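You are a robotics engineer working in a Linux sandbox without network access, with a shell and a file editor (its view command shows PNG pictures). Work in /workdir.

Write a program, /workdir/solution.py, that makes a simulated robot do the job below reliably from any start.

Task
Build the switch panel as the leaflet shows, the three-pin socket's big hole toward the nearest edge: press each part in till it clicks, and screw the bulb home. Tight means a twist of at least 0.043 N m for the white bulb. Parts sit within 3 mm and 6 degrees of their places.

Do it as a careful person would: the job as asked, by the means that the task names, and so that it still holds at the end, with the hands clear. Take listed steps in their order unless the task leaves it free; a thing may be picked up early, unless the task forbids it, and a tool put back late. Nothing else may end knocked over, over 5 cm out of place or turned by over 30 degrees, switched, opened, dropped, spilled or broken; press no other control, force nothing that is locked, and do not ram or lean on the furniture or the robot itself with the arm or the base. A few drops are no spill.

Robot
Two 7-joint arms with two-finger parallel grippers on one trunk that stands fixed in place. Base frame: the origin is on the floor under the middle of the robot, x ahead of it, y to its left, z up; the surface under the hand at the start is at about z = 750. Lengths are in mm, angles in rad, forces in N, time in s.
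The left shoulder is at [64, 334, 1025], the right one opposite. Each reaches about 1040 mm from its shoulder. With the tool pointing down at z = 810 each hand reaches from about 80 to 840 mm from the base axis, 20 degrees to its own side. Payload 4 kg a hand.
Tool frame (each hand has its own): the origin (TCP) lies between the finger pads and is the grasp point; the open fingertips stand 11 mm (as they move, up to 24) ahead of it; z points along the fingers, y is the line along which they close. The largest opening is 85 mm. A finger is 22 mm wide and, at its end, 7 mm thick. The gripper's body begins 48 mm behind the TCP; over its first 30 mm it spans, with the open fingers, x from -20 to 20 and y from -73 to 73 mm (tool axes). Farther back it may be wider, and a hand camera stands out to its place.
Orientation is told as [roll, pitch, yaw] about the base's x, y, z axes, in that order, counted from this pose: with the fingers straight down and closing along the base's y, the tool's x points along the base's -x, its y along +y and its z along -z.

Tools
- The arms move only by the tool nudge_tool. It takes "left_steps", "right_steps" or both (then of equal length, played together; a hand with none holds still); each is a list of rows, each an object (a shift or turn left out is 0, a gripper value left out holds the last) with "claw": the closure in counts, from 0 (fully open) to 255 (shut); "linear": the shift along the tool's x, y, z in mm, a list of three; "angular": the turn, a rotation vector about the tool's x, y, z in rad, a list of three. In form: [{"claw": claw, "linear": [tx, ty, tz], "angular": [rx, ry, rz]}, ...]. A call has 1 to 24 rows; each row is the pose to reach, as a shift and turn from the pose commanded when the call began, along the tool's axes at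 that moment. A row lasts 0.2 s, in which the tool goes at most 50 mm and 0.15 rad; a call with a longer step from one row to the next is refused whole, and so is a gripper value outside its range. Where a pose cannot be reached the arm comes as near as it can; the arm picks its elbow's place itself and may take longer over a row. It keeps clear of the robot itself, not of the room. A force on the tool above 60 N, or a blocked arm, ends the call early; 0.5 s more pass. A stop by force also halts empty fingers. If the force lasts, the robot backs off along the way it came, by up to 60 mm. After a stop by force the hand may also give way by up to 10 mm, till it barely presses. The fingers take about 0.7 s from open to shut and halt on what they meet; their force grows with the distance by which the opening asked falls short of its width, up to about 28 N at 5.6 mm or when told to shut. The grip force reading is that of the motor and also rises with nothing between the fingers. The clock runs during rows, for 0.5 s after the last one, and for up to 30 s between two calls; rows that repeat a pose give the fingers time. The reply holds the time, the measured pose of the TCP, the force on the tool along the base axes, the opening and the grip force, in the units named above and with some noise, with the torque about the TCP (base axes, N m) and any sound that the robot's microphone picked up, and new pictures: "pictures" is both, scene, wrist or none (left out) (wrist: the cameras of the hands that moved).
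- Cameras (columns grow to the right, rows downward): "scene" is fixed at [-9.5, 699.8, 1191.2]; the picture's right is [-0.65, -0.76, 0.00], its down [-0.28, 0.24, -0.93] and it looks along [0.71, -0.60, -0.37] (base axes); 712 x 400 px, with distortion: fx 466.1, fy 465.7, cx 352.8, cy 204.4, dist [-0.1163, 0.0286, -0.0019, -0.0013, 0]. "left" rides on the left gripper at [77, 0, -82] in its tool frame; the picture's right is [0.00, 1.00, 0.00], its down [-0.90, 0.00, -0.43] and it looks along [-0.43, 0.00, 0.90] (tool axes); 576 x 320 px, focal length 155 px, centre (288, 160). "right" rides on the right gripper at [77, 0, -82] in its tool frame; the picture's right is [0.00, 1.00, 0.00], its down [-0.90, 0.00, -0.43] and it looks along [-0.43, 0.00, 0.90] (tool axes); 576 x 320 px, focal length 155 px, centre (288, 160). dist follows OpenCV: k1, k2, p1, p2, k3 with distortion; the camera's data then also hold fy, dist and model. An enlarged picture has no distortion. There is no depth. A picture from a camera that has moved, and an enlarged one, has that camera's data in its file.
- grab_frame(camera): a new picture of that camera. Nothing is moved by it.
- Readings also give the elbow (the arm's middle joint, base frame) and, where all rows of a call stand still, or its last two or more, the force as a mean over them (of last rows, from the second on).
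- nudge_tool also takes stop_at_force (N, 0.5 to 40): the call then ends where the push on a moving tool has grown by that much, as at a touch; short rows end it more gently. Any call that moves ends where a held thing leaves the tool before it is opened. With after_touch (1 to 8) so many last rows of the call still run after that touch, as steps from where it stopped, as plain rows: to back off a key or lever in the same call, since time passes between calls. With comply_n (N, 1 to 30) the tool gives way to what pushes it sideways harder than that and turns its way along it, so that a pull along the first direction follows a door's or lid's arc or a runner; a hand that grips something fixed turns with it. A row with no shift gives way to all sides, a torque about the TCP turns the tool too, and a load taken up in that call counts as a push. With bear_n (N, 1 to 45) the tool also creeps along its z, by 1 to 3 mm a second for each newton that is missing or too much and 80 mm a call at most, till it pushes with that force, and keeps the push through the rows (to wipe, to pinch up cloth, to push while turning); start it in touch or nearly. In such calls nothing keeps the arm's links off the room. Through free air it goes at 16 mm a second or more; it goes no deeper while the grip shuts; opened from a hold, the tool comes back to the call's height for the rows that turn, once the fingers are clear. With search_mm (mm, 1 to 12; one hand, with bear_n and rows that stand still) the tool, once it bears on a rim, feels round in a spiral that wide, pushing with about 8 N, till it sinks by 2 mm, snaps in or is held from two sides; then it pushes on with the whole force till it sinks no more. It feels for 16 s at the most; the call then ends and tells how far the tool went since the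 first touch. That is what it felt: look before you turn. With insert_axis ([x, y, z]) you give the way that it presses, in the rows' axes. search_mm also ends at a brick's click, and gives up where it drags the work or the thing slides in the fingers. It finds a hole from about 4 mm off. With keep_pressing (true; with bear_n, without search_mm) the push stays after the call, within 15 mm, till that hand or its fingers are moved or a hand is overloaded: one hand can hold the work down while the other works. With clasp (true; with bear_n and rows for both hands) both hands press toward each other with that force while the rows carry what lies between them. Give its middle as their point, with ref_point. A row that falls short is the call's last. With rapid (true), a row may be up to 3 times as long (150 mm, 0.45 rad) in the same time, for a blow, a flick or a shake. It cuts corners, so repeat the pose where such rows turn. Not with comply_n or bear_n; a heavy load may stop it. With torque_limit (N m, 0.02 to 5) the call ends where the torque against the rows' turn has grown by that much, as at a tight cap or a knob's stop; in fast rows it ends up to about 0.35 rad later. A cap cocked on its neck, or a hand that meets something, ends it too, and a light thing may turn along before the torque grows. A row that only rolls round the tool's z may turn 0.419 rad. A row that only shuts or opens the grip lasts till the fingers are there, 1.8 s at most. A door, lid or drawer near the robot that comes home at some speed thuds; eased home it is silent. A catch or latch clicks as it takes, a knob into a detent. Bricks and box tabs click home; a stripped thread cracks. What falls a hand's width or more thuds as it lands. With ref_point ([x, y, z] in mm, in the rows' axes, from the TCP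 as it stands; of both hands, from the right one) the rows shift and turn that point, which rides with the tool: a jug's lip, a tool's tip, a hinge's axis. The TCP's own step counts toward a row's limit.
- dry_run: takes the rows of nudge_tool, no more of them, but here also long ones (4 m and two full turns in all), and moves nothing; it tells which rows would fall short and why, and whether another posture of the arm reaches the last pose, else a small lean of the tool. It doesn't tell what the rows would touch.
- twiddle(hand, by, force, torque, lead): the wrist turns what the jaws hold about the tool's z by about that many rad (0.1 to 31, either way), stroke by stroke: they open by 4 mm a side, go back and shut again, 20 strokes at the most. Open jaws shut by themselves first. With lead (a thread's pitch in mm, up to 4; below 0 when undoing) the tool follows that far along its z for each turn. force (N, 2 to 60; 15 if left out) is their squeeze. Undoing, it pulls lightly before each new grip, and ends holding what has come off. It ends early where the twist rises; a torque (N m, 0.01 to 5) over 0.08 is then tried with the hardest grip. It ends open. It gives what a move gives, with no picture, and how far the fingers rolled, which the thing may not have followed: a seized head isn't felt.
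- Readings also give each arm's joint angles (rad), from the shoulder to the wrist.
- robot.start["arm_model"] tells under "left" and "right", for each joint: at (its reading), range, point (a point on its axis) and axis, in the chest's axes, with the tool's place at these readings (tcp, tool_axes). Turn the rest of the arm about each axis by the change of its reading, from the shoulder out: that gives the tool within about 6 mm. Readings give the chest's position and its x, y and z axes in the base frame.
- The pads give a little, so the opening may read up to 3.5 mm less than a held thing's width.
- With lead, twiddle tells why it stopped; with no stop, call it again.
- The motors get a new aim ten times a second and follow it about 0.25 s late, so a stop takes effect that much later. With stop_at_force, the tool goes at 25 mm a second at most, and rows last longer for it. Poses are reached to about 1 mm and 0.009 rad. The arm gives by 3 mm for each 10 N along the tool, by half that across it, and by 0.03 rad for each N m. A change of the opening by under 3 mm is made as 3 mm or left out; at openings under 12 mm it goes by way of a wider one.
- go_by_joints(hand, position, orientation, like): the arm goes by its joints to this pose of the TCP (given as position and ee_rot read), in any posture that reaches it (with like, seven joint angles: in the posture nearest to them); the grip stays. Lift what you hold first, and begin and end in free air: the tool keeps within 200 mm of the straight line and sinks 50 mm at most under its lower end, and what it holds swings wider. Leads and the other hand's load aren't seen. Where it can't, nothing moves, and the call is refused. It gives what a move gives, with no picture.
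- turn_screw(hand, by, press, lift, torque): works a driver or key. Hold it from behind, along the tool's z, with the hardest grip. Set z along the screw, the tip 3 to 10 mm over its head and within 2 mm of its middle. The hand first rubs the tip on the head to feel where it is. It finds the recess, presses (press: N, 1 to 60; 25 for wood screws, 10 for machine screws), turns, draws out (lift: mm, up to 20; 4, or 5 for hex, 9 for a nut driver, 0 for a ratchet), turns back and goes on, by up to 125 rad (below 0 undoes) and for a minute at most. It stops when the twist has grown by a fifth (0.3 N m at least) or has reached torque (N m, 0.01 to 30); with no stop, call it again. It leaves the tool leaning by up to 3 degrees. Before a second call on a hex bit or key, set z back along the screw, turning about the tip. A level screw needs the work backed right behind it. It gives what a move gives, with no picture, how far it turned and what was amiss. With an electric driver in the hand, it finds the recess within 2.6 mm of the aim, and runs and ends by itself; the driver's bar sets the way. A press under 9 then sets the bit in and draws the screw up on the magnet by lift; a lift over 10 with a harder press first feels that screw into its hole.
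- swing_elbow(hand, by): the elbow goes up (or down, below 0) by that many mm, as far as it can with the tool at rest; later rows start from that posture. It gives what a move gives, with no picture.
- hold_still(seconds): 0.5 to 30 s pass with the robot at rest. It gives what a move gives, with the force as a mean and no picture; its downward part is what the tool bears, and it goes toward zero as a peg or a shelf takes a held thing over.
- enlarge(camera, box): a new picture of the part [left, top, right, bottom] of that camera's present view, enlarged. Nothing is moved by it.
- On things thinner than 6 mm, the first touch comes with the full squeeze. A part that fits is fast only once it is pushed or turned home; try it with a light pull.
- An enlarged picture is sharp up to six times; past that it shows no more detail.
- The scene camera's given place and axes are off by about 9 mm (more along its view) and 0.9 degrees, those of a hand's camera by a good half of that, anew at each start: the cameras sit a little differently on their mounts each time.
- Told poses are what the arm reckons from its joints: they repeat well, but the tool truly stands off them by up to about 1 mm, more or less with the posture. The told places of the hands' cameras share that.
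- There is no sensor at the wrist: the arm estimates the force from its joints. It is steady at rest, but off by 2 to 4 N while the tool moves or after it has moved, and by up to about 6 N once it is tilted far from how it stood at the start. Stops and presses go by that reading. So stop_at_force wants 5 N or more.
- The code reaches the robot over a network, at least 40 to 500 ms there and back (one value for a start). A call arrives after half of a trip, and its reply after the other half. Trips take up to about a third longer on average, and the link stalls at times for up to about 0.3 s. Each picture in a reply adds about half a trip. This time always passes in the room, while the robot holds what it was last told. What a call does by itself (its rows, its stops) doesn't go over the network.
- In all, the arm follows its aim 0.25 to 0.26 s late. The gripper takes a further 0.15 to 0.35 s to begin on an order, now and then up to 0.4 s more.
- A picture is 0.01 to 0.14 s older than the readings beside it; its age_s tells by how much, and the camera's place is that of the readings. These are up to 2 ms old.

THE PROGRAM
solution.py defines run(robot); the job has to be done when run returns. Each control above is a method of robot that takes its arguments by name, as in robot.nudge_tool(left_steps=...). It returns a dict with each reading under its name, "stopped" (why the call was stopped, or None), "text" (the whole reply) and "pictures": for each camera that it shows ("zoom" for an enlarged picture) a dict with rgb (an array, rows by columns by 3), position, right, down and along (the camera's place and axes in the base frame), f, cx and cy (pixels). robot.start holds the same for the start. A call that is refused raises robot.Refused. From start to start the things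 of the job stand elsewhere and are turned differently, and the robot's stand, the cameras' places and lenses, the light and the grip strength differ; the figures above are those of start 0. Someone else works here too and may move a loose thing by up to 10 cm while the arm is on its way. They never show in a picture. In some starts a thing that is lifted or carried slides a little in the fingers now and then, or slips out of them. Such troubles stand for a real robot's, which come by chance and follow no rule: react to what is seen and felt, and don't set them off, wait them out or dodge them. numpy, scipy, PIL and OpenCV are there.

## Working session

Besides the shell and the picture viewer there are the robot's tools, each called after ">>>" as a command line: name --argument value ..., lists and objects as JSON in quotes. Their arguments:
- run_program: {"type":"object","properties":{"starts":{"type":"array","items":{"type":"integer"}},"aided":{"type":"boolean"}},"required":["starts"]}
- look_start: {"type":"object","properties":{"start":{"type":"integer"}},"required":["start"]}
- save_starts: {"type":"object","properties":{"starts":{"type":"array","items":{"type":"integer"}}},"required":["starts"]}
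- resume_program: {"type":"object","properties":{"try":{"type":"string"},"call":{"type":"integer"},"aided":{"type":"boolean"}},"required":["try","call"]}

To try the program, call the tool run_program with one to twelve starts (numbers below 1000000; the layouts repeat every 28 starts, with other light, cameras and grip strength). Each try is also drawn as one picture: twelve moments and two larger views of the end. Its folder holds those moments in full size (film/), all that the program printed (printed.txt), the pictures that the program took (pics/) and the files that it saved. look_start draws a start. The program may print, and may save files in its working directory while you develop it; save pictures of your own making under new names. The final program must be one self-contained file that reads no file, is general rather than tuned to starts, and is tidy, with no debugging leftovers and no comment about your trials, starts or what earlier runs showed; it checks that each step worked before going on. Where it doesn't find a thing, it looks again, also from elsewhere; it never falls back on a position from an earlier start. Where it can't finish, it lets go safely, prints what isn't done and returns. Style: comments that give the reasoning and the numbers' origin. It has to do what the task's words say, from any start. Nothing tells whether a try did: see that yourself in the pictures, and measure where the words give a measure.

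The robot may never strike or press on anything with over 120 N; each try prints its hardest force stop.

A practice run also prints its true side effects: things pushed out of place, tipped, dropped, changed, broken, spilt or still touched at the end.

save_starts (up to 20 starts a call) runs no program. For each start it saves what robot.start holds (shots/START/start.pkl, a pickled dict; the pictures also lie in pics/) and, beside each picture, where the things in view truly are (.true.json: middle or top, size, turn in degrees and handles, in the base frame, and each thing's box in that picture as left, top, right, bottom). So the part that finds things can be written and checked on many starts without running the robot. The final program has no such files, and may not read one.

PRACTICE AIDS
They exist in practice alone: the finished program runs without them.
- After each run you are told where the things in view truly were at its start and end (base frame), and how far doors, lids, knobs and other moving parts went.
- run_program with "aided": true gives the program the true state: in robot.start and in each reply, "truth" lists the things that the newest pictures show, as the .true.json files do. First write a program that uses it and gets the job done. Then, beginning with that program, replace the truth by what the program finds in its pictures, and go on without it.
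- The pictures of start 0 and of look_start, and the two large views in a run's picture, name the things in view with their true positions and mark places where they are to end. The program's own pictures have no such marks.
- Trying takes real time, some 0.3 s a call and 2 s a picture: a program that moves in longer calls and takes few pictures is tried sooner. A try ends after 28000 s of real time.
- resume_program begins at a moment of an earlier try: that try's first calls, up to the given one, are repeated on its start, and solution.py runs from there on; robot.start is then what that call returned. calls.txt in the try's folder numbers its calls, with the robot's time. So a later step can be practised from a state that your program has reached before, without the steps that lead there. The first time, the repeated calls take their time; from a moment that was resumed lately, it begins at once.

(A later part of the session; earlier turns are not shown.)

```bash
cd /workdir; cat src/50_arm.py src/60_plan.py src/40_kin.py
```

```text
# ----------------------------------------------------------------------------------------------
# Moving an arm
# ----------------------------------------------------------------------------------------------

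class Trouble(Exception):
    """A step has not worked: things are no longer where they were thought to be."""


def leaning(place, lean, yaw=np.pi):
    """A tool pose whose fingers point off straight down by a level vector (rad). With yaw pi the camera
    is on the far side and the last joint in the middle of its range."""
    return pose(place) @ turn((lean[1], -lean[0], 0)) @ turn(Z * yaw) @ pose(axes=DOWN)


class Arm:
    def __init__(self, robot, name):
        start = robot.start
        self.robot, self.name = robot, name
        self.kinematics = Kinematics(start["arm_model"][name], start["chest position"])
        self.side = np.sign(self.kinematics.shoulder[1])
        self.clicks = 0
        self.read(start)
        picture = start["pictures"][name]
        self.lens = inverse(self.pose) @ camera_pose(picture)
        self.f, self.size = picture["f"], np.array(picture["rgb"].shape[1::-1])
        self.mount, self.gains = np.eye(4), None
        self.parking = leaning((360, 480 * self.side, 1070), (0.17, 0))

    def read(self, reply):
        place, angles, self.joints, self.opening = (
            reply[f"{self.name}_{key}"] for key in ("position", "ee_rot", "joint angles", "grip_width"))
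        self.pose = pose(place, Rotation.from_euler("xyz", angles).as_matrix() @ DOWN)
        self.clicks += len(re.findall(r"heard.*(?:snap|click)", reply["text"]))
        self.text = reply["text"]
        return reply["stopped"]

    def rows(self, poses, closure=None, **options):
        """One call through some poses. Gives why it was stopped, if it was. The rows are counted from where
        the tool stands rather than from where it was sent, so that each call makes up for the last one's error."""
        grip = {} if closure is None else {"claw": closure}
        steps = [dict(linear=six[:3].tolist(), angular=six[3:].tolist(), **grip)
                 for six in (untwist(inverse(self.pose) @ T) for T in poses)]
        return self.read(self.robot.nudge_tool(**{self.name + "_steps": steps}, **options))

    def line(self, goal, step, closure=None, **options):
        """A short straight move in rows of at most step mm; the last is repeated to let the arm settle."""
        six = untwist(inverse(self.pose) @ goal)
        count = int(min(max(np.linalg.norm(six[:3]) / step, np.linalg.norm(six[3:]) / 0.12), 22)) + 1
        return self.rows([self.pose @ twist(six * min(k / count, 1)) for k in range(1, count + 2)], closure, **options)

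    def settle(self, goal):
        """Go to a nearby pose, and once more if the first move ends over 0.5 mm off to the side."""
        self.line(goal, 3)
        if np.hypot(*(self.pose - goal)[:2, 3]) > 0.5:
            self.line(goal, 3)

    def grip(self, closure):
        self.read(self.robot.nudge_tool(**{self.name + "_steps": [{"claw": closure}]}))

    def travel(self, goal, heights, closure=None, load=None):
        """Go to a pose over all that is in the way, with a load (points in the tool's frame) if there is one.
        The way is no higher than need be, so that a part that slips out doesn't fall far."""
        for _ in range(3):
            path = self.kinematics.path(self.pose, goal, self.joints[6])
            room = np.minimum(heights.clearance(path, self.opening), heights.clearance(path, 85))
            if load is not None:
                room = np.minimum(room, heights.over(heights.wide, path, load))
            lift = ndimage.uniform_filter1d(ndimage.maximum_filter1d(np.maximum(25 - room, 0), 41), 21)
            rise, fall = np.linspace(0, lift[0], 60), np.linspace(lift[-1], 0, 60)
            path = np.concatenate([path[[0] * 60], path, path[[-1] * 60]])
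            path[:, 2, 3] += np.r_[rise, lift, fall]
            self.follow(path, closure)
            distance, angle = gap(self.pose, goal)
            if distance < 8 and angle < 0.06:
                return
        raise Trouble(f"the {self.name} arm fell short of a pose")

    def follow(self, path, closure):
        # The rows share the way evenly, each under the 50 mm and 0.15 rad that a row may have.
        turns = Rotation.from_matrix(np.swapaxes(path[:-1, :3, :3], 1, 2) @ path[1:, :3, :3]).magnitude()
        done = np.r_[0, np.cumsum(np.maximum(np.linalg.norm(np.diff(path[:, :3, 3], axis=0), axis=1) / 40, turns / 0.115))]
        marks = np.searchsorted(done, np.linspace(0, done[-1], int(done[-1]) + 2)[1:])
        poses = list(path[marks]) + [path[-1]]
        for first in range(0, len(poses), 24):
            distance, angle = gap(self.pose, poses[first])
            if distance > 49.5 or angle > 0.149:
                return   # it has fallen behind
            stopped = self.rows(poses[first:first + 24], closure)
            if stopped:
                raise Trouble(f"the {self.name} arm was stopped on its way: {stopped}")

    def parked(self):
        return gap(self.pose, self.parking)[0] < 10

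    def park(self, heights):
        """Go out of the other arm's way."""
        if not self.parked():
            self.travel(self.parking, heights, 0)

    def look(self, point, span):
        """A picture of about span mm round a point, as far as the camera sees it from here."""
        local = apply(inverse(self.pose @ self.lens @ self.mount), point)
        depth = max(local[2], 20)
        half = self.size / 2 * np.clip(span * self.f / depth / self.size[1], 1 / 6, 1)
        middle = np.clip(self.size / 2 + self.f * local[:2] / depth, half, self.size - half)
        reply = self.robot.enlarge(camera=self.name, box=[round(v) for v in (*middle - half, *middle + half)])
        view = View(reply["pictures"]["zoom"], self.gains, self.lens, self.mount, self.opening)
        self.gains = view.gains
        return view


# ----------------------------------------------------------------------------------------------
# Choosing the arm, the grip and the way
# ----------------------------------------------------------------------------------------------

HOVER = 60.0   # how far over a pose the hand stops to look

# A part is taken by an arm with a grip and brought to a goal. If that is a seat, the hand has room to
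# bring it to within short mm of there, and place is its entry in STEPS; else it is set down to be taken anew.
Move = namedtuple("Move", "cost part arm grip goal place short")


class Part:
    def __init__(self, kind, T):
        self.kind, self.pose = kind, T
        self.loose, self.squared = 1.0, False


def holding(arms, grips, poses, heights, slack):
    """For a part at each of some poses and each of its grips: the cost for each arm (inf if it can't), and
    the hand's clearance with the fingers shut on the part or slack mm wider."""
    shape = len(poses), len(grips)
    tools = (np.array(poses)[:, None] @ np.array([grip.pose for grip in grips])).reshape(-1, 4, 4)
    widths = np.tile([grip.width for grip in grips], len(poses))
    lean = angle_between(tools[:, :3, 2], -Z)
    cost, room = np.full((len(arms), len(tools)), np.inf), np.full(len(tools), -np.inf)
    # The hand comes straight down, so the fingers must close along a nearly level line.
    level = (lean < 1.0) & (np.abs(tools[:, 2, 1]) < 0.33)
    for own, arm in zip(cost, arms):
        strain = np.maximum(*(arm.kinematics.strain(shifted(tools[level], Z * up)) for up in (0, HOVER)))
        own[level] = 2 * strain + 0.6 * lean[level] ** 2
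    reached = np.isfinite(cost).any(0)
    for width in set(widths[reached]):
        some = reached & (widths == width)
        room[some] = np.minimum(*(heights.clearance(tools[some], min(w, 85)) for w in (width, width + slack)))
    # A camera on the low side of a leaning hand sees little of what the hand comes down on.
    cost += 0.3 * np.maximum(-tools[:, 2, 0], 0)
    return cost.reshape(-1, *shape), room.reshape(shape)


def on_table(arms, grips, poses, heights, slack):
    """The costs (arms, poses, grips) of taking a part up or setting it down."""
    cost, room = holding(arms, grips, poses, heights, slack)
    return np.where(room > 0, cost + 0.3 * np.clip(1 - room / 3, 0, 1), np.inf)


def seats(kind, seat):
    """The poses in which a part fits its seat."""
    return [seat @ turn(Z * 2 * np.pi * k / kind.turns) for k in range(kind.turns)]


def at_seat(arms, kind, poses, heights):
    """The costs of putting a part in, and by how much the hand falls short. Once it is nearly half way
    in it stays, and the fingertips can press it home."""
    cost, room = holding(arms, kind.grips, poses, heights, 10)
    short = np.maximum(0.5 - room, 0)
    low_camera = np.maximum(-(poses[:, None, 2, :3] * [grip.pose[:3, 0] for grip in kind.grips]).sum(-1), 0)
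    allowed = 0.58 * kind.depth if kind.presses else 0
    return np.where(short <= allowed, cost + 0.3 * (short > 0) + np.minimum(short, 20) / kind.depth + 1.2 * low_camera, np.inf), short


def clear_spots(heights, top):
    """Places to set a part down at: for five regions within easy reach, the one with most room round it."""
    room = cv2.distanceTransform((top & (heights.top <= TABLE)).astype(np.uint8), cv2.DIST_L2, 3) * CELL
    spots = set()
    for anchor in ((420, 250), (420, 0), (420, -250), (620, 280), (620, -280)):
        merit = np.minimum(room, 110) - 0.25 * np.linalg.norm(GROUND[..., :2] - anchor, axis=-1)
        spots.add(np.argmax(np.where(room > 48, merit, -np.inf)))
    return GROUND.reshape(-1, 3)[list(spots)]


def plan(arms, parts, places, panel, heights_without, top, slack):
    """The cheapest first move toward bringing one of some parts, all of one kind, to one of its places.
    Where no grip suits both the part's pose and a seat, it goes by way of poses on the table."""
    kind = parts[0].kind
    stop_over = 1.8   # the cost of setting a part down and taking it anew
    grip_costs = np.array([grip.cost for grip in kind.grips])
    goals = np.array([T for _, at in places for T in seats(kind, panel @ pose(at))])
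    heights = heights_without(None)
    ends, short = at_seat(arms, kind, goals, heights)
    starts = np.concatenate([on_table(arms, kind.grips, [part.pose], heights_without(part), slack) for part in parts], axis=1)
    starts += grip_costs + np.array([0.25 * arm.parked() for arm in arms])[:, None, None]
    if (starts.min(1) + ends.min(1)).min() > stop_over + 0.3:
        # A part that has been set down already may simply be turned where it is.
        heights = heights_without(parts[0]) if len(parts) == 1 else heights
        rests = np.array([pose(spot) @ turn(Z * k * np.pi / 6) @ rest for spot in clear_spots(heights, top)
                          for rest in kind.steady for k in range(12 if rest[2, 2] < 0.999 else max(12 // kind.turns, 1))])
        between = on_table(arms, kind.grips, rests, heights, slack)
        goals, ends = np.concatenate([goals, rests]), np.concatenate([ends, between + np.inf], axis=1)
        for _ in range(3):
            onward = (between + grip_costs + ends.min(1, keepdims=True)).min((0, 2))
            ends[:, len(short):] = between + stop_over + onward[:, None]
    total = starts.min(1) + ends.min(1)
    arm, grip = np.unravel_index(total.argmin(), total.shape)
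    part, goal = starts[arm, :, grip].argmin(), ends[arm, :, grip].argmin()
    seat = (places[goal // kind.turns], short[goal, grip]) if goal < len(short) else (None, 0.0)
    return Move(total.min(), parts[part], arms[arm], kind.grips[grip], goals[goal], *seat)


def plan_rough(arms, part, heights, top):
    """For a part that no grip suits where it lies: a grip that is askew about the vertical. The part may or
    may not turn into line as the fingers shut, so it is only moved to a clear spot."""
    up = part.pose[2, :3]
    grips = [Grip(pose(grip.centre) @ turn(up * a) @ pose(-grip.centre) @ grip.pose, grip.centre,
                  round(grip.width + 22 * abs(a)), grip.cost + 4 * abs(a), True)
             for grip in part.kind.grips for a in (-0.45, -0.3, -0.15, 0.15, 0.3, 0.45)]
    goals = [pose(spot * (1, 1, 0)) @ turn(Z * k * np.pi / 4) @ shifted(part.pose, part.pose[:3, 3] * (-1, -1, 0))
             for spot in clear_spots(heights, top) for k in range(8)]
    starts = on_table(arms, grips, [part.pose], heights, 10)[:, 0] + [grip.cost for grip in grips]
    usable = np.flatnonzero(np.isfinite(starts.min(0)))
    if not len(usable):
        raise Trouble(f"no hand can get at the {part.kind.name}")
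    total = starts[:, None, usable] + on_table(arms, [grips[k] for k in usable], goals, heights, 10)
    arm, goal, grip = np.unravel_index(total.argmin(), total.shape)
    return Move(total.min(), part, arms[arm], grips[usable[grip]], goals[goal], None, 0.0)


def best_hold(arms, grips, poses, heights, slack, extra=0.0):
    """The arm and the tool's pose for the easiest of some grips on a thing at any of some poses."""
    cost, room = holding(arms, grips, poses, heights, slack)
    cost = np.where(room > 0, cost + extra + np.array([0.5 * arm.parked() for arm in arms])[:, None, None], np.inf)
    if not np.isfinite(cost.min()):
        raise Trouble("no arm has room or reach")
    arm, T, grip = np.unravel_index(cost.argmin(), cost.shape)
    return arms[arm], poses[T] @ grips[grip].pose, grips[grip]


# ----------------------------------------------------------------------------------------------
# What an arm can reach
# ----------------------------------------------------------------------------------------------

DOWN = np.diag([-1.0, 1.0, -1.0])   # the tool's axes at roll, pitch and yaw 0


class Kinematics:
    """With all joints at 0 the arm points straight up and its axes are z, y, z, y, z, y, z in turn.
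    They miss each other by 12 mm at most, so a ball shoulder and a ball wrist, with the elbow straight
    up between them, are model enough for choosing poses; the robot itself finds the exact postures."""

    def __init__(self, model, chest):
        points, axes = np.array(model["point"]) + chest, unit(np.array(model["axis"]))
        tool = pose(np.array(model["tcp"]) + chest, np.array(model["tool_axes"]).T)
        for j, reading in enumerate(model["at"]):
            back = pose(points[j]) @ turn(-axes[j] * reading) @ pose(-points[j])
            points[j + 1:], axes[j + 1:], tool = apply(back, points[j + 1:]), axes[j + 1:] @ back[:3, :3].T, back @ tool
        self.tool_axes, self.signs = tool[:3, :3], np.sign(axes.sum(1))[4:]
        self.limits = np.array(model["range"])[4:, 1]
        self.shoulder = np.r_[points[0, :2], points[1, 2]]
        self.upper, self.fore = points[3, 2] - points[1, 2], points[5, 2] - points[3, 2]
        self.hand = tool[2, 3] - points[5, 2]

    def wrist(self, tools):
        """For tool poses: the wrist's place, its distance from the shoulder, and its three joint angles."""
        place = tools[:, :3, 3] - self.hand * tools[:, :3, 2]
        span, out = np.linalg.norm(place - self.shoulder, axis=1), unit(place - self.shoulder)
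        cosine = np.clip((self.fore ** 2 + span ** 2 - self.upper ** 2) / (2 * self.fore * span), -1, 1)[:, None]
        hinge = unit(np.cross(Z, out))
        fore = cosine * out - np.sqrt(1 - cosine ** 2) * np.cross(out, hinge)
        R = np.stack([np.cross(hinge, fore), hinge, fore], 1) @ tools[:, :3, :3] @ self.tool_axes.T
        angles = np.c_[np.arctan2(R[:, 1, 2], R[:, 0, 2]), np.arccos(np.clip(R[:, 2, 2], -1, 1)),
                       np.arctan2(R[:, 2, 1], -R[:, 2, 0])]
        return place, span, angles * self.signs

    def strain(self, tools):
        """0 for tool poses that are reached with ease, up to 1 near a limit, inf beyond."""
        place, span, angles = self.wrist(tools)
        swing, bend, roll = np.abs(angles).T
        # Each term is a margin in units of a comfortable one. Stretched out, or with the wrist straight,
        # small moves of the tool take large ones of the joints. The last two keep the wrist off the
        # trunk and off the other arm where that is parked.
        least = np.min([(self.upper + self.fore - 9 - span) / 50, (span - 275) / 60,
                        (self.limits[1] - 0.1 - bend) / 0.3, (bend - 0.2) / 0.35,
                        (2.2 - swing) / 0.8, (self.limits[2] - 0.2 - roll) / 0.4,
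                        (place[:, 0] - 190) / 100, (place[:, 1] * np.sign(self.shoulder[1]) + 200) / 120], axis=0)
        return np.where(least > 0, (1 - np.minimum(least, 1)) ** 2, np.inf)

    def path(self, start, goal, roll):
        """Poses along a straight line. The tool tips over by the shortest way, but rolls about its own
        axis whichever way round keeps the last joint, now at the angle roll, farthest from its limit."""
        share = np.linspace(0, 1, 200)[:, None]
        tipping = unit(np.cross(start[:3, 2], goal[:3, 2])) * angle_between(start[:3, 2], goal[:3, 2])
        rest = untwist(inverse(turn(tipping) @ start) @ goal)[5]
        paths = np.tile(np.eye(4), (3, len(share), 1, 1))
        for path, rolling in zip(paths, (rest, rest - 2 * np.pi, rest + 2 * np.pi)):
            path[:, :3, 3] = start[:3, 3] * (1 - share) + goal[:3, 3] * share
            path[:, :3, :3] = (Rotation.from_rotvec(share * tipping).as_matrix() @ start[:3, :3]
                               @ Rotation.from_rotvec(share * Z * rolling).as_matrix())
        rolls = np.unwrap([self.wrist(path)[2][:, 2] for path in paths])
        return paths[np.argmin(np.abs(roll + rolls[:, -1] - rolls[:, 0]))]
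```

```bash
cd /workdir; cat src/30_vision.py src/45_room.py; cat dev/dbg.py dev/r1.py dev/mk.sh
```

```text
# ----------------------------------------------------------------------------------------------
# Pictures: colours, and fitting a shape's outline to them
# ----------------------------------------------------------------------------------------------

def tones(rgb):
    """Log red/green, log blue/green and log green: shade and exposure change only the last.
    The 8 keeps the grain of black pixels from looking like colour."""
    v = np.log(np.asarray(rgb, np.float32) + 8)
    return np.stack([v[..., 0] - v[..., 1], v[..., 2] - v[..., 1], v[..., 1]], -1)


def colour_odds(rgb):
    """For balanced colours, the probability of each of COLOURS (last axis)."""
    t = tones(rgb)
    flat = t.reshape(-1, 3)
    out = np.zeros((len(flat), len(COLOURS)), np.float32)
    for name, mean, spread in PALETTE:
        d = (flat - np.float32(mean)) / np.float32(spread)
        # Student's t rather than a Gaussian, for glints and for mixed pixels along edges.
        out[:, COLOURS.index(name)] += (1 + np.einsum("ij,ij->i", d, d) / 7) ** -5 / np.prod(spread)
    out += 1e-9
    return (out / out.sum(1, keepdims=True)).reshape(*t.shape[:-1], -1)


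def exposure(rgb):
    """The factor that gives the wood and the olive in a picture their usual brightness: the cameras set
    their exposure anew for each picture."""
    off = tones(rgb[::5, ::5].reshape(-1, 1, 3)) - tones([WOOD, OLIVE])
    alike = np.hypot(off[..., 0] / 0.07, off[..., 1] / 0.13) < 1
    return np.exp(-np.median(off[..., 2][alike])) if alike.sum() > 200 else 1.0


def camera_pose(picture):
    axes = np.array([picture[k] for k in ("right", "down", "along")], float).T
    return pose(picture["position"], Rotation.from_matrix(axes).as_matrix())


def at_pixels(image, uv):
    at = np.clip(uv, 0, np.array(image.shape[1::-1]) - 1).astype(int)
    return image[at[..., 1], at[..., 0]]


class View:
    """A picture of a hand's camera. told is the camera's pose by the arm's reckoning, mount the correction
    of it, and lens its told pose in the tool's frame. gains take out the camera's colour cast; if they are
    not known yet, the middle of the table gives them. Pixel (0, 0) has its middle at 0.5, 0.5."""

    def __init__(self, picture, gains, lens, mount, opening):
        self.told = camera_pose(picture)
        self.tool = self.told @ inverse(lens)
        self.f, self.centre = picture["f"], np.array([picture["cx"], picture["cy"]])
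        self.size = np.array(picture["rgb"].shape[1::-1])
        self.fingers = [(gripper_solids(round(opening)), self.tool)]
        self._odds = None
        self.remount(mount)
        if gains is None:
            table = ground_grid((600, 0), 90, 5.0, TABLE)[:, 45:-45]
            wood = at_pixels(picture["rgb"], self.project(table[self.shows(table)])) + 1.0
            gains = WOOD / np.median(wood / wood[:, 1:2], axis=0) / WOOD[1]
        self.gains = gains
        self.rgb = picture["rgb"] * np.float32(gains * exposure(picture["rgb"] * gains))

    def remount(self, mount):
        self.camera = self.told @ mount
        self.eye, self._hidden = self.camera[:3, 3], None

    def project(self, points):
        c = (points - self.eye) @ self.camera[:3, :3]
        return self.centre + self.f * c[..., :2] / np.maximum(c[..., 2:], 1e-3)

    def rays(self, uv):
        return unit(np.concatenate([(uv - self.centre) / self.f, np.ones_like(uv[..., :1])], -1)) @ self.camera[:3, :3].T

    def on_level(self, uv, z):
        rays = self.rays(np.asarray(uv, float))
        return self.eye + rays * (z - self.eye[2]) / np.minimum(rays[..., 2:], -1e-3)

    def inside(self, uv, margin=1.0):
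        return np.all((uv > margin) & (uv < self.size - margin), axis=-1)

    def pixel(self, point):
        """The size in mm of a pixel at this point."""
        return max((point - self.eye) @ self.camera[:3, 2], 1.0) / self.f

    def odds(self):
        if self._odds is None:
            self._odds = colour_odds(cv2.GaussianBlur(self.rgb, (0, 0), 0.7)).astype(np.float16)
        return self._odds

    def expected(self, things):
        """The numbers of the colours that some things would show in this picture, and -1 elsewhere."""
        canvas = np.full(self.size[::-1], -1, np.int16)
        for solids, T in things:
            paint(canvas, solids, T, self.eye, lambda points: self.project(points) - 0.5,
                  lambda solid: COLOURS.index(solid.colour))
        return canvas

    def hidden(self):
        """Where the hand is in the way."""
        if self._hidden is None:
            self._hidden = self.expected(self.fingers) >= 0
        return self._hidden

    def shows(self, points):
        uv = self.project(points)
        return self.inside(uv) & ~at_pixels(self.hidden(), uv)

    def odds_at(self, points):
        """The colours' odds at some points, and whether the picture shows these."""
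        return at_pixels(self.odds(), self.project(points)).astype(np.float32), self.shows(points)

    def colours(self, uv):
        """Colours at a two-dimensional array of pixel positions."""
        at = (uv - 0.5).astype(np.float32)
        return cv2.remap(self.rgb, at[..., 0], at[..., 1], cv2.INTER_LINEAR, borderMode=cv2.BORDER_REPLICATE)


def outline_samples(view, solids, T, others, count=260):
    """Points along the visible outlines of a thing at pose T where two colours meet: the points, the
    outward normals in the picture, the colours inside and outside (-1: unknown), the solids' numbers."""
    eye = apply(inverse(T), view.eye)
    lines = [solid.outline(eye) for solid in solids]
    owner = np.repeat(np.arange(len(solids)), [len(line) for line in lines])
    ends = apply(T, np.concatenate(lines))
    ahead = (ends - view.eye) @ view.camera[:3, 2]
    ends, owner = ends[ahead.min(1) > 15], owner[ahead.min(1) > 15]
    flat = view.project(ends)
    length = np.linalg.norm(flat[:, 1] - flat[:, 0], axis=1)
    # Lines that run far out of the picture would use up all the samples.
    shown = np.mean([view.inside(flat[:, 0] * s + flat[:, 1] * (1 - s)) for s in (0.1, 0.3, 0.5, 0.7, 0.9)], axis=0)
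    length = np.where(shown > 0, np.minimum(length, 3000), 0)
    total = np.cumsum(length)
    if not len(total) or total[-1] < 10:
        return None
    spacing = max(2.0, length @ shown / count)
    along = np.arange(spacing / 2, total[-1], spacing)
    line = np.searchsorted(total, along)
    share = ((total[line] - along) / length[line])[:, None]
    points, owner = ends[line, 0] * share + ends[line, 1] * (1 - share), owner[line]
    uv = view.project(points)
    normal = unit(flat[line, 1] - flat[line, 0])[:, ::-1] * (1, -1)
    middles = view.project(apply(T, [solid.centre for solid in solids]))
    normal *= np.sign(np.sum(normal * (uv - middles[owner]), axis=1))[:, None]
    keep = view.inside(uv, 3)
    points, owner, uv, normal = points[keep], owner[keep], uv[keep], normal[keep]
    # What lies just inside and just outside each point tells whether it is hidden or has no contrast.
    scene = [(solids, T)] + list(others) + view.fingers
    depth, body, colour = (a.reshape(3, -1) for a in cast(
        scene, view.eye, view.rays(np.concatenate([uv - 0.7 * normal, uv + 0.7 * normal, uv + 2.5 * normal]))))
    own = np.array([COLOURS.index(solid.colour) for solid in solids])[owner]
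    distance = np.linalg.norm(points - view.eye, axis=1)
    keep = (body[0] == 0) & (colour[0] == own) & (colour[1] != own) & (colour[2] != own)
    keep &= np.all((body[1:] <= 0) | (depth[1:] > distance - 1), axis=0)
    keep &= depth[0] > distance - 12
    if keep.sum() < 4:
        return None
    return points[keep], normal[keep], own[keep], colour[1][keep], owner[keep]


def find_edges(view, uv, normal, inner, outer, reach):
    """Along each normal, within reach pixels, the step from the inner colour to the outer one:
    its offset and how sure it is (0 to 1)."""
    step = max(1.0, reach / 8)
    n, side = int(np.ceil(reach / step)), 3
    offsets = np.arange(-n - side, n + side + 1) * step
    line = uv[:, None] + normal[:, None] * offsets[:, None]
    across = (normal[:, ::-1] * (1, -1))[:, None]
    rgb = sum(view.colours(line + k * across) for k in (-1, 0, 1)) / 3
    odds = colour_odds(rgb)
    rows = np.arange(len(uv))
    like_inner = np.einsum("ijk,ik->ij", odds, ALIKE[inner])
    middle = np.arange(side, side + 2 * n + 1)
    before = np.maximum(like_inner[:, middle - 2], like_inner[:, middle - 3])
    after = np.minimum(like_inner[:, middle + 2], like_inner[:, middle + 3])
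    slope = np.linalg.norm(rgb[:, 2:] - rgb[:, :-2], axis=2)
    slope = np.pad(slope, ((0, 0), (1, 1)))
    strength = slope[:, middle] / (slope[:, middle] + 25)
    sure = strength * (0.05 + 0.95 * before) * (0.1 + 0.9 * (1 - after))
    peak = (slope[:, middle] >= slope[:, middle - 1]) & (slope[:, middle] >= slope[:, middle + 1])
    best = np.argmax(sure * peak * (1 - 0.4 * (offsets[middle] / (n * step)) ** 2), axis=1)
    a, b, c = (slope[rows, middle[best] + k] for k in (-1, 0, 1))
    fraction = np.clip(0.5 * (c - a) / np.maximum(2 * b - a - c, 1e-6), -0.5, 0.5)
    return offsets[middle[best]] + step * fraction, (sure * peak)[rows, best]


def edge_equations(view, solids, T, others, reach, count=260):
    """The linear equations that the picture sets for a twist of the thing in base axes about its
    origin: rows (px per mm and per rad), offsets (px) and weights."""
    samples = outline_samples(view, solids, T, others, count)
    if samples is None:
        return np.zeros((0, 6)), np.zeros(0), np.zeros(0)
    points, normal, inner, outer, _ = samples
    uv = view.project(points)
    offset, sure = find_edges(view, uv, normal, inner, outer, reach)
    depth = (points - view.eye) @ view.camera[:3, 2]
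    push = np.c_[normal * view.f, -np.sum(normal * (uv - view.centre), axis=1)] / depth[:, None] @ view.camera[:3, :3].T
    return np.c_[push, np.cross(points - T[:3, 3], push)], offset, sure


def robust_solve(rows, offset, sure, stiffness, pull, scale):
    """Least squares with a prior (stiffness, pulling to pull) that gives stray edges ever less weight."""
    step = np.zeros(rows.shape[1])
    for width in (4 * scale, 2 * scale, scale, scale):
        w = sure / (1 + ((offset - rows @ step) / width) ** 2) / max(width, 1.0) ** 2
        step = np.linalg.solve((rows.T * w) @ rows + stiffness, (rows.T * w) @ offset + stiffness @ pull)
    return step


def fit(views, solids, T, others=(), sigma=(20,) * 3 + (0.5,) * 3, axes=np.eye(3), reach=3.0, count=260):
    """Move a thing from pose T till its outlines lie on the pictures' edges. sigma tells how far T may
    be off (mm and rad, along axes), and reach (mm) how far to look at first. Gives the pose and the
    share of the outline that was found."""
    start = T
    frame = np.kron(np.eye(2), axes)
    # Neighbouring samples share their errors, so the prior counts as if there were a tenth as many.
    stiffness = 10 * frame @ np.diag(np.array(sigma, float) ** -2) @ frame.T
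    first = max(reach / np.mean([view.pixel(T[:3, 3]) for view in views]), 3.0)
    plan = list(np.geomspace(first, 3.0, 2 + int(1.5 * np.log2(first / 3))))
    for pixels in plan + [3.0]:
        rows, offset, sure = (np.concatenate(a) for a in zip(*(
            edge_equations(view, solids, T, others, pixels, count) for view in views)))
        if len(rows) < 12:
            return T, 0.0
        back = np.r_[start[:3, 3] - T[:3, 3], Rotation.from_matrix(start[:3, :3] @ T[:3, :3].T).as_rotvec()]
        step = robust_solve(rows, offset, sure, stiffness, back, max(0.6, pixels / 6))
        T = pose(T[:3, 3] + step[:3], turn(step[3:])[:3, :3] @ T[:3, :3])
    return T, float(np.mean((np.abs(offset - rows @ step) < 1.5) & (sure > 0.12)))



# ----------------------------------------------------------------------------------------------
# What stands in the way
# ----------------------------------------------------------------------------------------------

CELL = 2.0
GROUND = ground_grid((650, 0), 450, CELL, TABLE)[:, 175:-175]   # x from 100 to 1200, y within 900


def cells(points):
    """The columns and rows of GROUND under some points."""
    return (points[..., :2] - GROUND[0, 0, :2].astype(points.dtype)) / CELL


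def patch(mm):
    return np.ones((round(mm / CELL) | 1,) * 2, np.uint8)


def grown(mask, mm):
    return cv2.dilate(mask.astype(np.uint8), patch(2 * mm)) > 0


def opened(mask, mm):
    """What is left of a mask where it is at least so wide."""
    return cv2.morphologyEx(mask.astype(np.uint8), cv2.MORPH_OPEN, patch(mm)) > 0


def closed(mask, mm):
    return cv2.morphologyEx(mask.astype(np.uint8), cv2.MORPH_CLOSE, patch(mm)) > 0


def wood_behind(views, points):
    """Whether some picture shows wood where a point is: then nothing of another colour is there."""
    return np.any([view.shows(points) & (at_pixels(view.odds()[..., 0], view.project(points)) > 0.6) for view in views], axis=0)


def find_table(views):
    """The cells of the ground where some picture shows wood, and those of the table's whole top."""
    wood = opened(wood_behind(views, GROUND), 10)
    patches = ndimage.label(opened(wood, 30))[0]
    largest = np.argwhere(patches == 1 + np.argmax(np.bincount(patches.ravel(), minlength=2)[1:]))[:, ::-1]
    top = cv2.fillConvexPoly(np.zeros(wood.shape, np.uint8), cv2.convexHull(largest.astype(np.int32)), 1)
    return wood, top > 0


def find_leaflets(wood, top, panel):
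    """The heights of what is large and has the table in front of it: the leaflets, which lean back by
    35 degrees (taken as 30), and the wall."""
    covered = Heights([(PANEL, panel)]).wide > 0
    large = opened(~wood & ~covered & (np.cumsum(top, axis=1) > 300 / CELL), 90)
    large = grown(large, 15) & ~wood
    return np.minimum(np.cumsum(large, axis=1) * CELL * np.tan(np.pi / 3), 400) + 8 * large


def find_clutter(views, things, top, leaflets):
    """The heights of all that is not known: where the steepest pictures show something other than plain
    wood. That takes in the rack, which has the table's colour but sharp edges. It is 20 mm high, and
    nothing small on the table is over 50."""
    odd, weights = np.zeros((2, *top.shape))
    for view in views:
        uv = view.project(GROUND)
        unknown = cv2.dilate((view.expected(things) >= 0).astype(np.uint8), np.ones((7, 7))) == 0
        weight = (view.shows(GROUND) & at_pixels(unknown, uv)) * unit(view.eye - GROUND)[..., 2] ** 10 * view.f ** 2
        shade = tones(cv2.GaussianBlur(view.rgb, (0, 0), 1))[..., 2]
        odd += weight * at_pixels((view.odds()[..., 0] < 0.4) | (np.hypot(*np.gradient(shade)) > 0.05), uv)
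        weights += weight
    # Known things cast shadows, and a leaflet hides the table on either side of it.
    plain = grown(Heights(things).top > 0, 11) | grown(~top, 11) | ndimage.maximum_filter1d(leaflets > 0, 81, axis=0)
    small = opened(closed((odd > 0.5 * weights) & ~plain, 20), 10) & ~plain
    level = np.zeros(top.shape)
    level[small] = np.where(wood_behind(views, GROUND[small] + 22 * Z), 22, 50)
    return (TABLE + np.maximum(leaflets, level)).astype(np.float32)


class Heights:
    """How high the clutter and some known things stand over each cell of the ground. As nothing overhangs
    in such a map, a hand that is clear at a pose is also clear on its way straight up from there."""

    def __init__(self, things, clutter=0.0):
        top = np.zeros(GROUND.shape[:2], np.float32) + np.float32(clutter)
        for solids, T in things:
            for points in (apply(T, solid.points) for solid in solids if not solid.mark):
                outline = cv2.convexHull(np.round(cells(points)).astype(np.int32))
                x, y, width, length = cv2.boundingRect(np.maximum(outline, 0))
                part = top[y:y + length, x:x + width]
                if part.size:
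                    sheet = cv2.fillConvexPoly(np.zeros_like(part), outline - np.int32((x, y)), float(points[:, 2].max()))
                    np.maximum(part, sheet, out=part)
        self.top = top
        # The hand's front gets 2 mm of room on all sides. Its back gets 12, as it is tested at coarser points.
        self.near, self.wide = cv2.dilate(top, patch(6)), cv2.dilate(top, patch(26))

    def over(self, heights, tools, points):
        placed = points @ np.swapaxes(tools[:, :3, :3], 1, 2).astype(np.float32) + tools[:, None, :3, 3].astype(np.float32)
        return (placed[..., 2] - at_pixels(heights, cells(placed) + 0.5)).min(1)

    def clearance(self, tools, opening):
        """For tool poses: by how much the hand could sink before it touches. Its back keeps 4 mm off."""
        front, back = gripper_points(round(opening))
        return np.minimum(self.over(self.near, tools, front), self.over(self.wide, tools, back) - 4)


# ======== DEV ONLY ========
import pickle,time,traceback,os,base64,zlib
np.set_printoptions(precision=1,suppress=True,linewidth=200)
class D: calls=0;n=0;t=0;job=None;on=True;reply=None;views=[]
class Rob:
    def __init__(s,r): s.r=r;s.start=r.start;s.Refused=r.Refused
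    def __getattr__(s,name):
        f=getattr(s.r,name)
        def g(**k):
            r=f(**k);D.calls+=1
            if 'time' in r: D.t=r['time'];D.reply=r
            odd=[l for l in r['text'].split('\n') if not l.startswith(('left_','right_','time','chest','picture','truth')) and l.strip()]
            if name!='enlarge' and odd: print('      #%d %s'%(D.calls,name),' / '.join(odd)[:330])
            return r
        return g
def _ov(view,solids,T,others,T0):
    im=np.clip(view.rgb,0,255).astype('u1')[...,::-1].copy()
    s=outline_samples(view,solids,T,list(others),300)
    if s is not None:
        for u in view.project(s[0]): cv2.circle(im,(int(u[0]*16-8),int(u[1]*16-8)),9,(255,0,255),-1,cv2.LINE_AA,4)
    return im
_fit=fit
def fit(views,solids,T,others=(),*a,**k):
    T1,q=_fit(views,solids,T,others,*a,**k)
    import sys
    who=sys._getframe(1).f_code.co_name
    if who=='<listcomp>': who=sys._getframe(2).f_code.co_name
    if who not in('explain','find_panel'):
        D.n+=1;d=np.r_[T1[:3,3]-T[:3,3],Rotation.from_matrix(T1[:3,:3]@T[:3,:3].T).as_rotvec()*57.3]
        print('    fit%d %s q %.2f'%(D.n,who,q),T1[:3,3],d)
        cv2.imwrite('f%03d.jpg'%D.n,_ov(views[0],solids,T1,others,T))
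    return T1,q
_line=Arm.line
def line(s,goal,step,closure=None,**o):
    r=_line(s,goal,step,closure,**o)
    if o or step<=3: print('    line #%d %s'%(D.calls,o or ''),'z %.1f err'%s.pose[2,3],(s.pose-goal)[:3,3],'%.1f deg'%(57.3*gap(s.pose,goal)[1]),'F',np.array(D.reply[s.name+'_force']),'w',s.opening)
    return r
Arm.line=line
def _ln(T): return '%d%s'%(np.degrees(angle_between(T[:3,2],-Z)),'v' if T[2,0]<-.05 else '')
_take=Job.take
def take(s,m,slack):
    print('  t=%.0f #%d'%(D.t,D.calls),m.part.kind.name,m.arm.name,m.part.pose[:3,3],_ln(m.part.pose@m.grip.pose),'>',_ln(m.goal@m.grip.pose),m.place[1] if m.place else m.goal[:3,3],'w',m.grip.width,'short %.1f cost %.1f'%(m.short,m.cost),'askew'*m.grip.askew,'slack',slack)
    return _take(s,m,slack)
Job.take=take
KINDS={k.name:k for k in KIT}
def save_state(j):
    st=dict(model=MODEL,panel=j.panel,top=np.packbits(j.top),clutter=(j.clutter-TABLE).round().astype('i2'),todo=[(k.name,a) for k,a in j.todo],seated=[(k.name,T) for k,T in j.seated],
      loose=[(p.kind.name,p.pose,p.loose,p.squared) for p in j.loose],arms=[(a.lens,a.f,a.size,a.mount,a.gains) for a in j.arms],calls=D.calls)
    open('state%03d.pkl'%D.calls,'wb').write(zlib.compress(pickle.dumps(st)))
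def make_job(robot):
    global MODEL
    if 'STATE' not in globals():
        MODEL=robot.start['arm_model'];return Job(Rob(robot)),False
    st=pickle.loads(zlib.decompress(base64.b64decode(STATE)));MODEL=st['model'];r=Rob(robot);r.start=dict(robot.start)
    r.start['arm_model']=MODEL;r.start['pictures']={h:dict(position=[0,0,0],right=X,down=Y,along=Z,f=1,rgb=np.zeros((3,3,3))) for h in('left','right')};r.start['text']=''
    j=Job(r);j.panel=st['panel'];j.top=np.unpackbits(st['top'])[:GROUND[...,0].size].reshape(GROUND.shape[:2])>0;j.clutter=(st['clutter']+TABLE).astype('f4')
    j.todo=[(KINDS[k],a) for k,a in st['todo']];j.seated=[(KINDS[k],T) for k,T in st['seated']]
    for k,T,l,q in st['loose']: p=Part(KINDS[k],T);p.loose=l;p.squared=q;j.loose.append(p)
    for a,v in zip(j.arms,st['arms']): a.lens,a.f,a.size,a.mount,a.gains=v
    D.calls=st['calls'];return j,True
def run(robot):
    j,resumed=make_job(robot);t0=time.time()
    if not resumed:
        a=j.arms[0];j.go(a,leaning((560,0,1050),(0.6,0)));a.look((900,0,930),330);a.look((930,0,970),200)
        j.survey();print('mounts',[untwist(a.mount)*[1,1,1,57,57,57] for a in j.arms],len(j.loose))
    bad=0
    while j.todo and bad<8:
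        try: j.advance();save_state(j)
        except Trouble as e:
            print('TROUBLE #%d'%D.calls,e);bad+=1
            for a in j.arms:
                if not a.parked(): a.grip(claw(a.opening+12));a.line(shifted(a.pose,60*Z),15)
            k=j.todo.pop(0)[0]
    print('left',len(j.todo),'real',time.time()-t0)
cd /workdir; cat src/*.py "$@" > solution.py; python3 -c "import ast;ast.parse(open('solution.py').read())"
```

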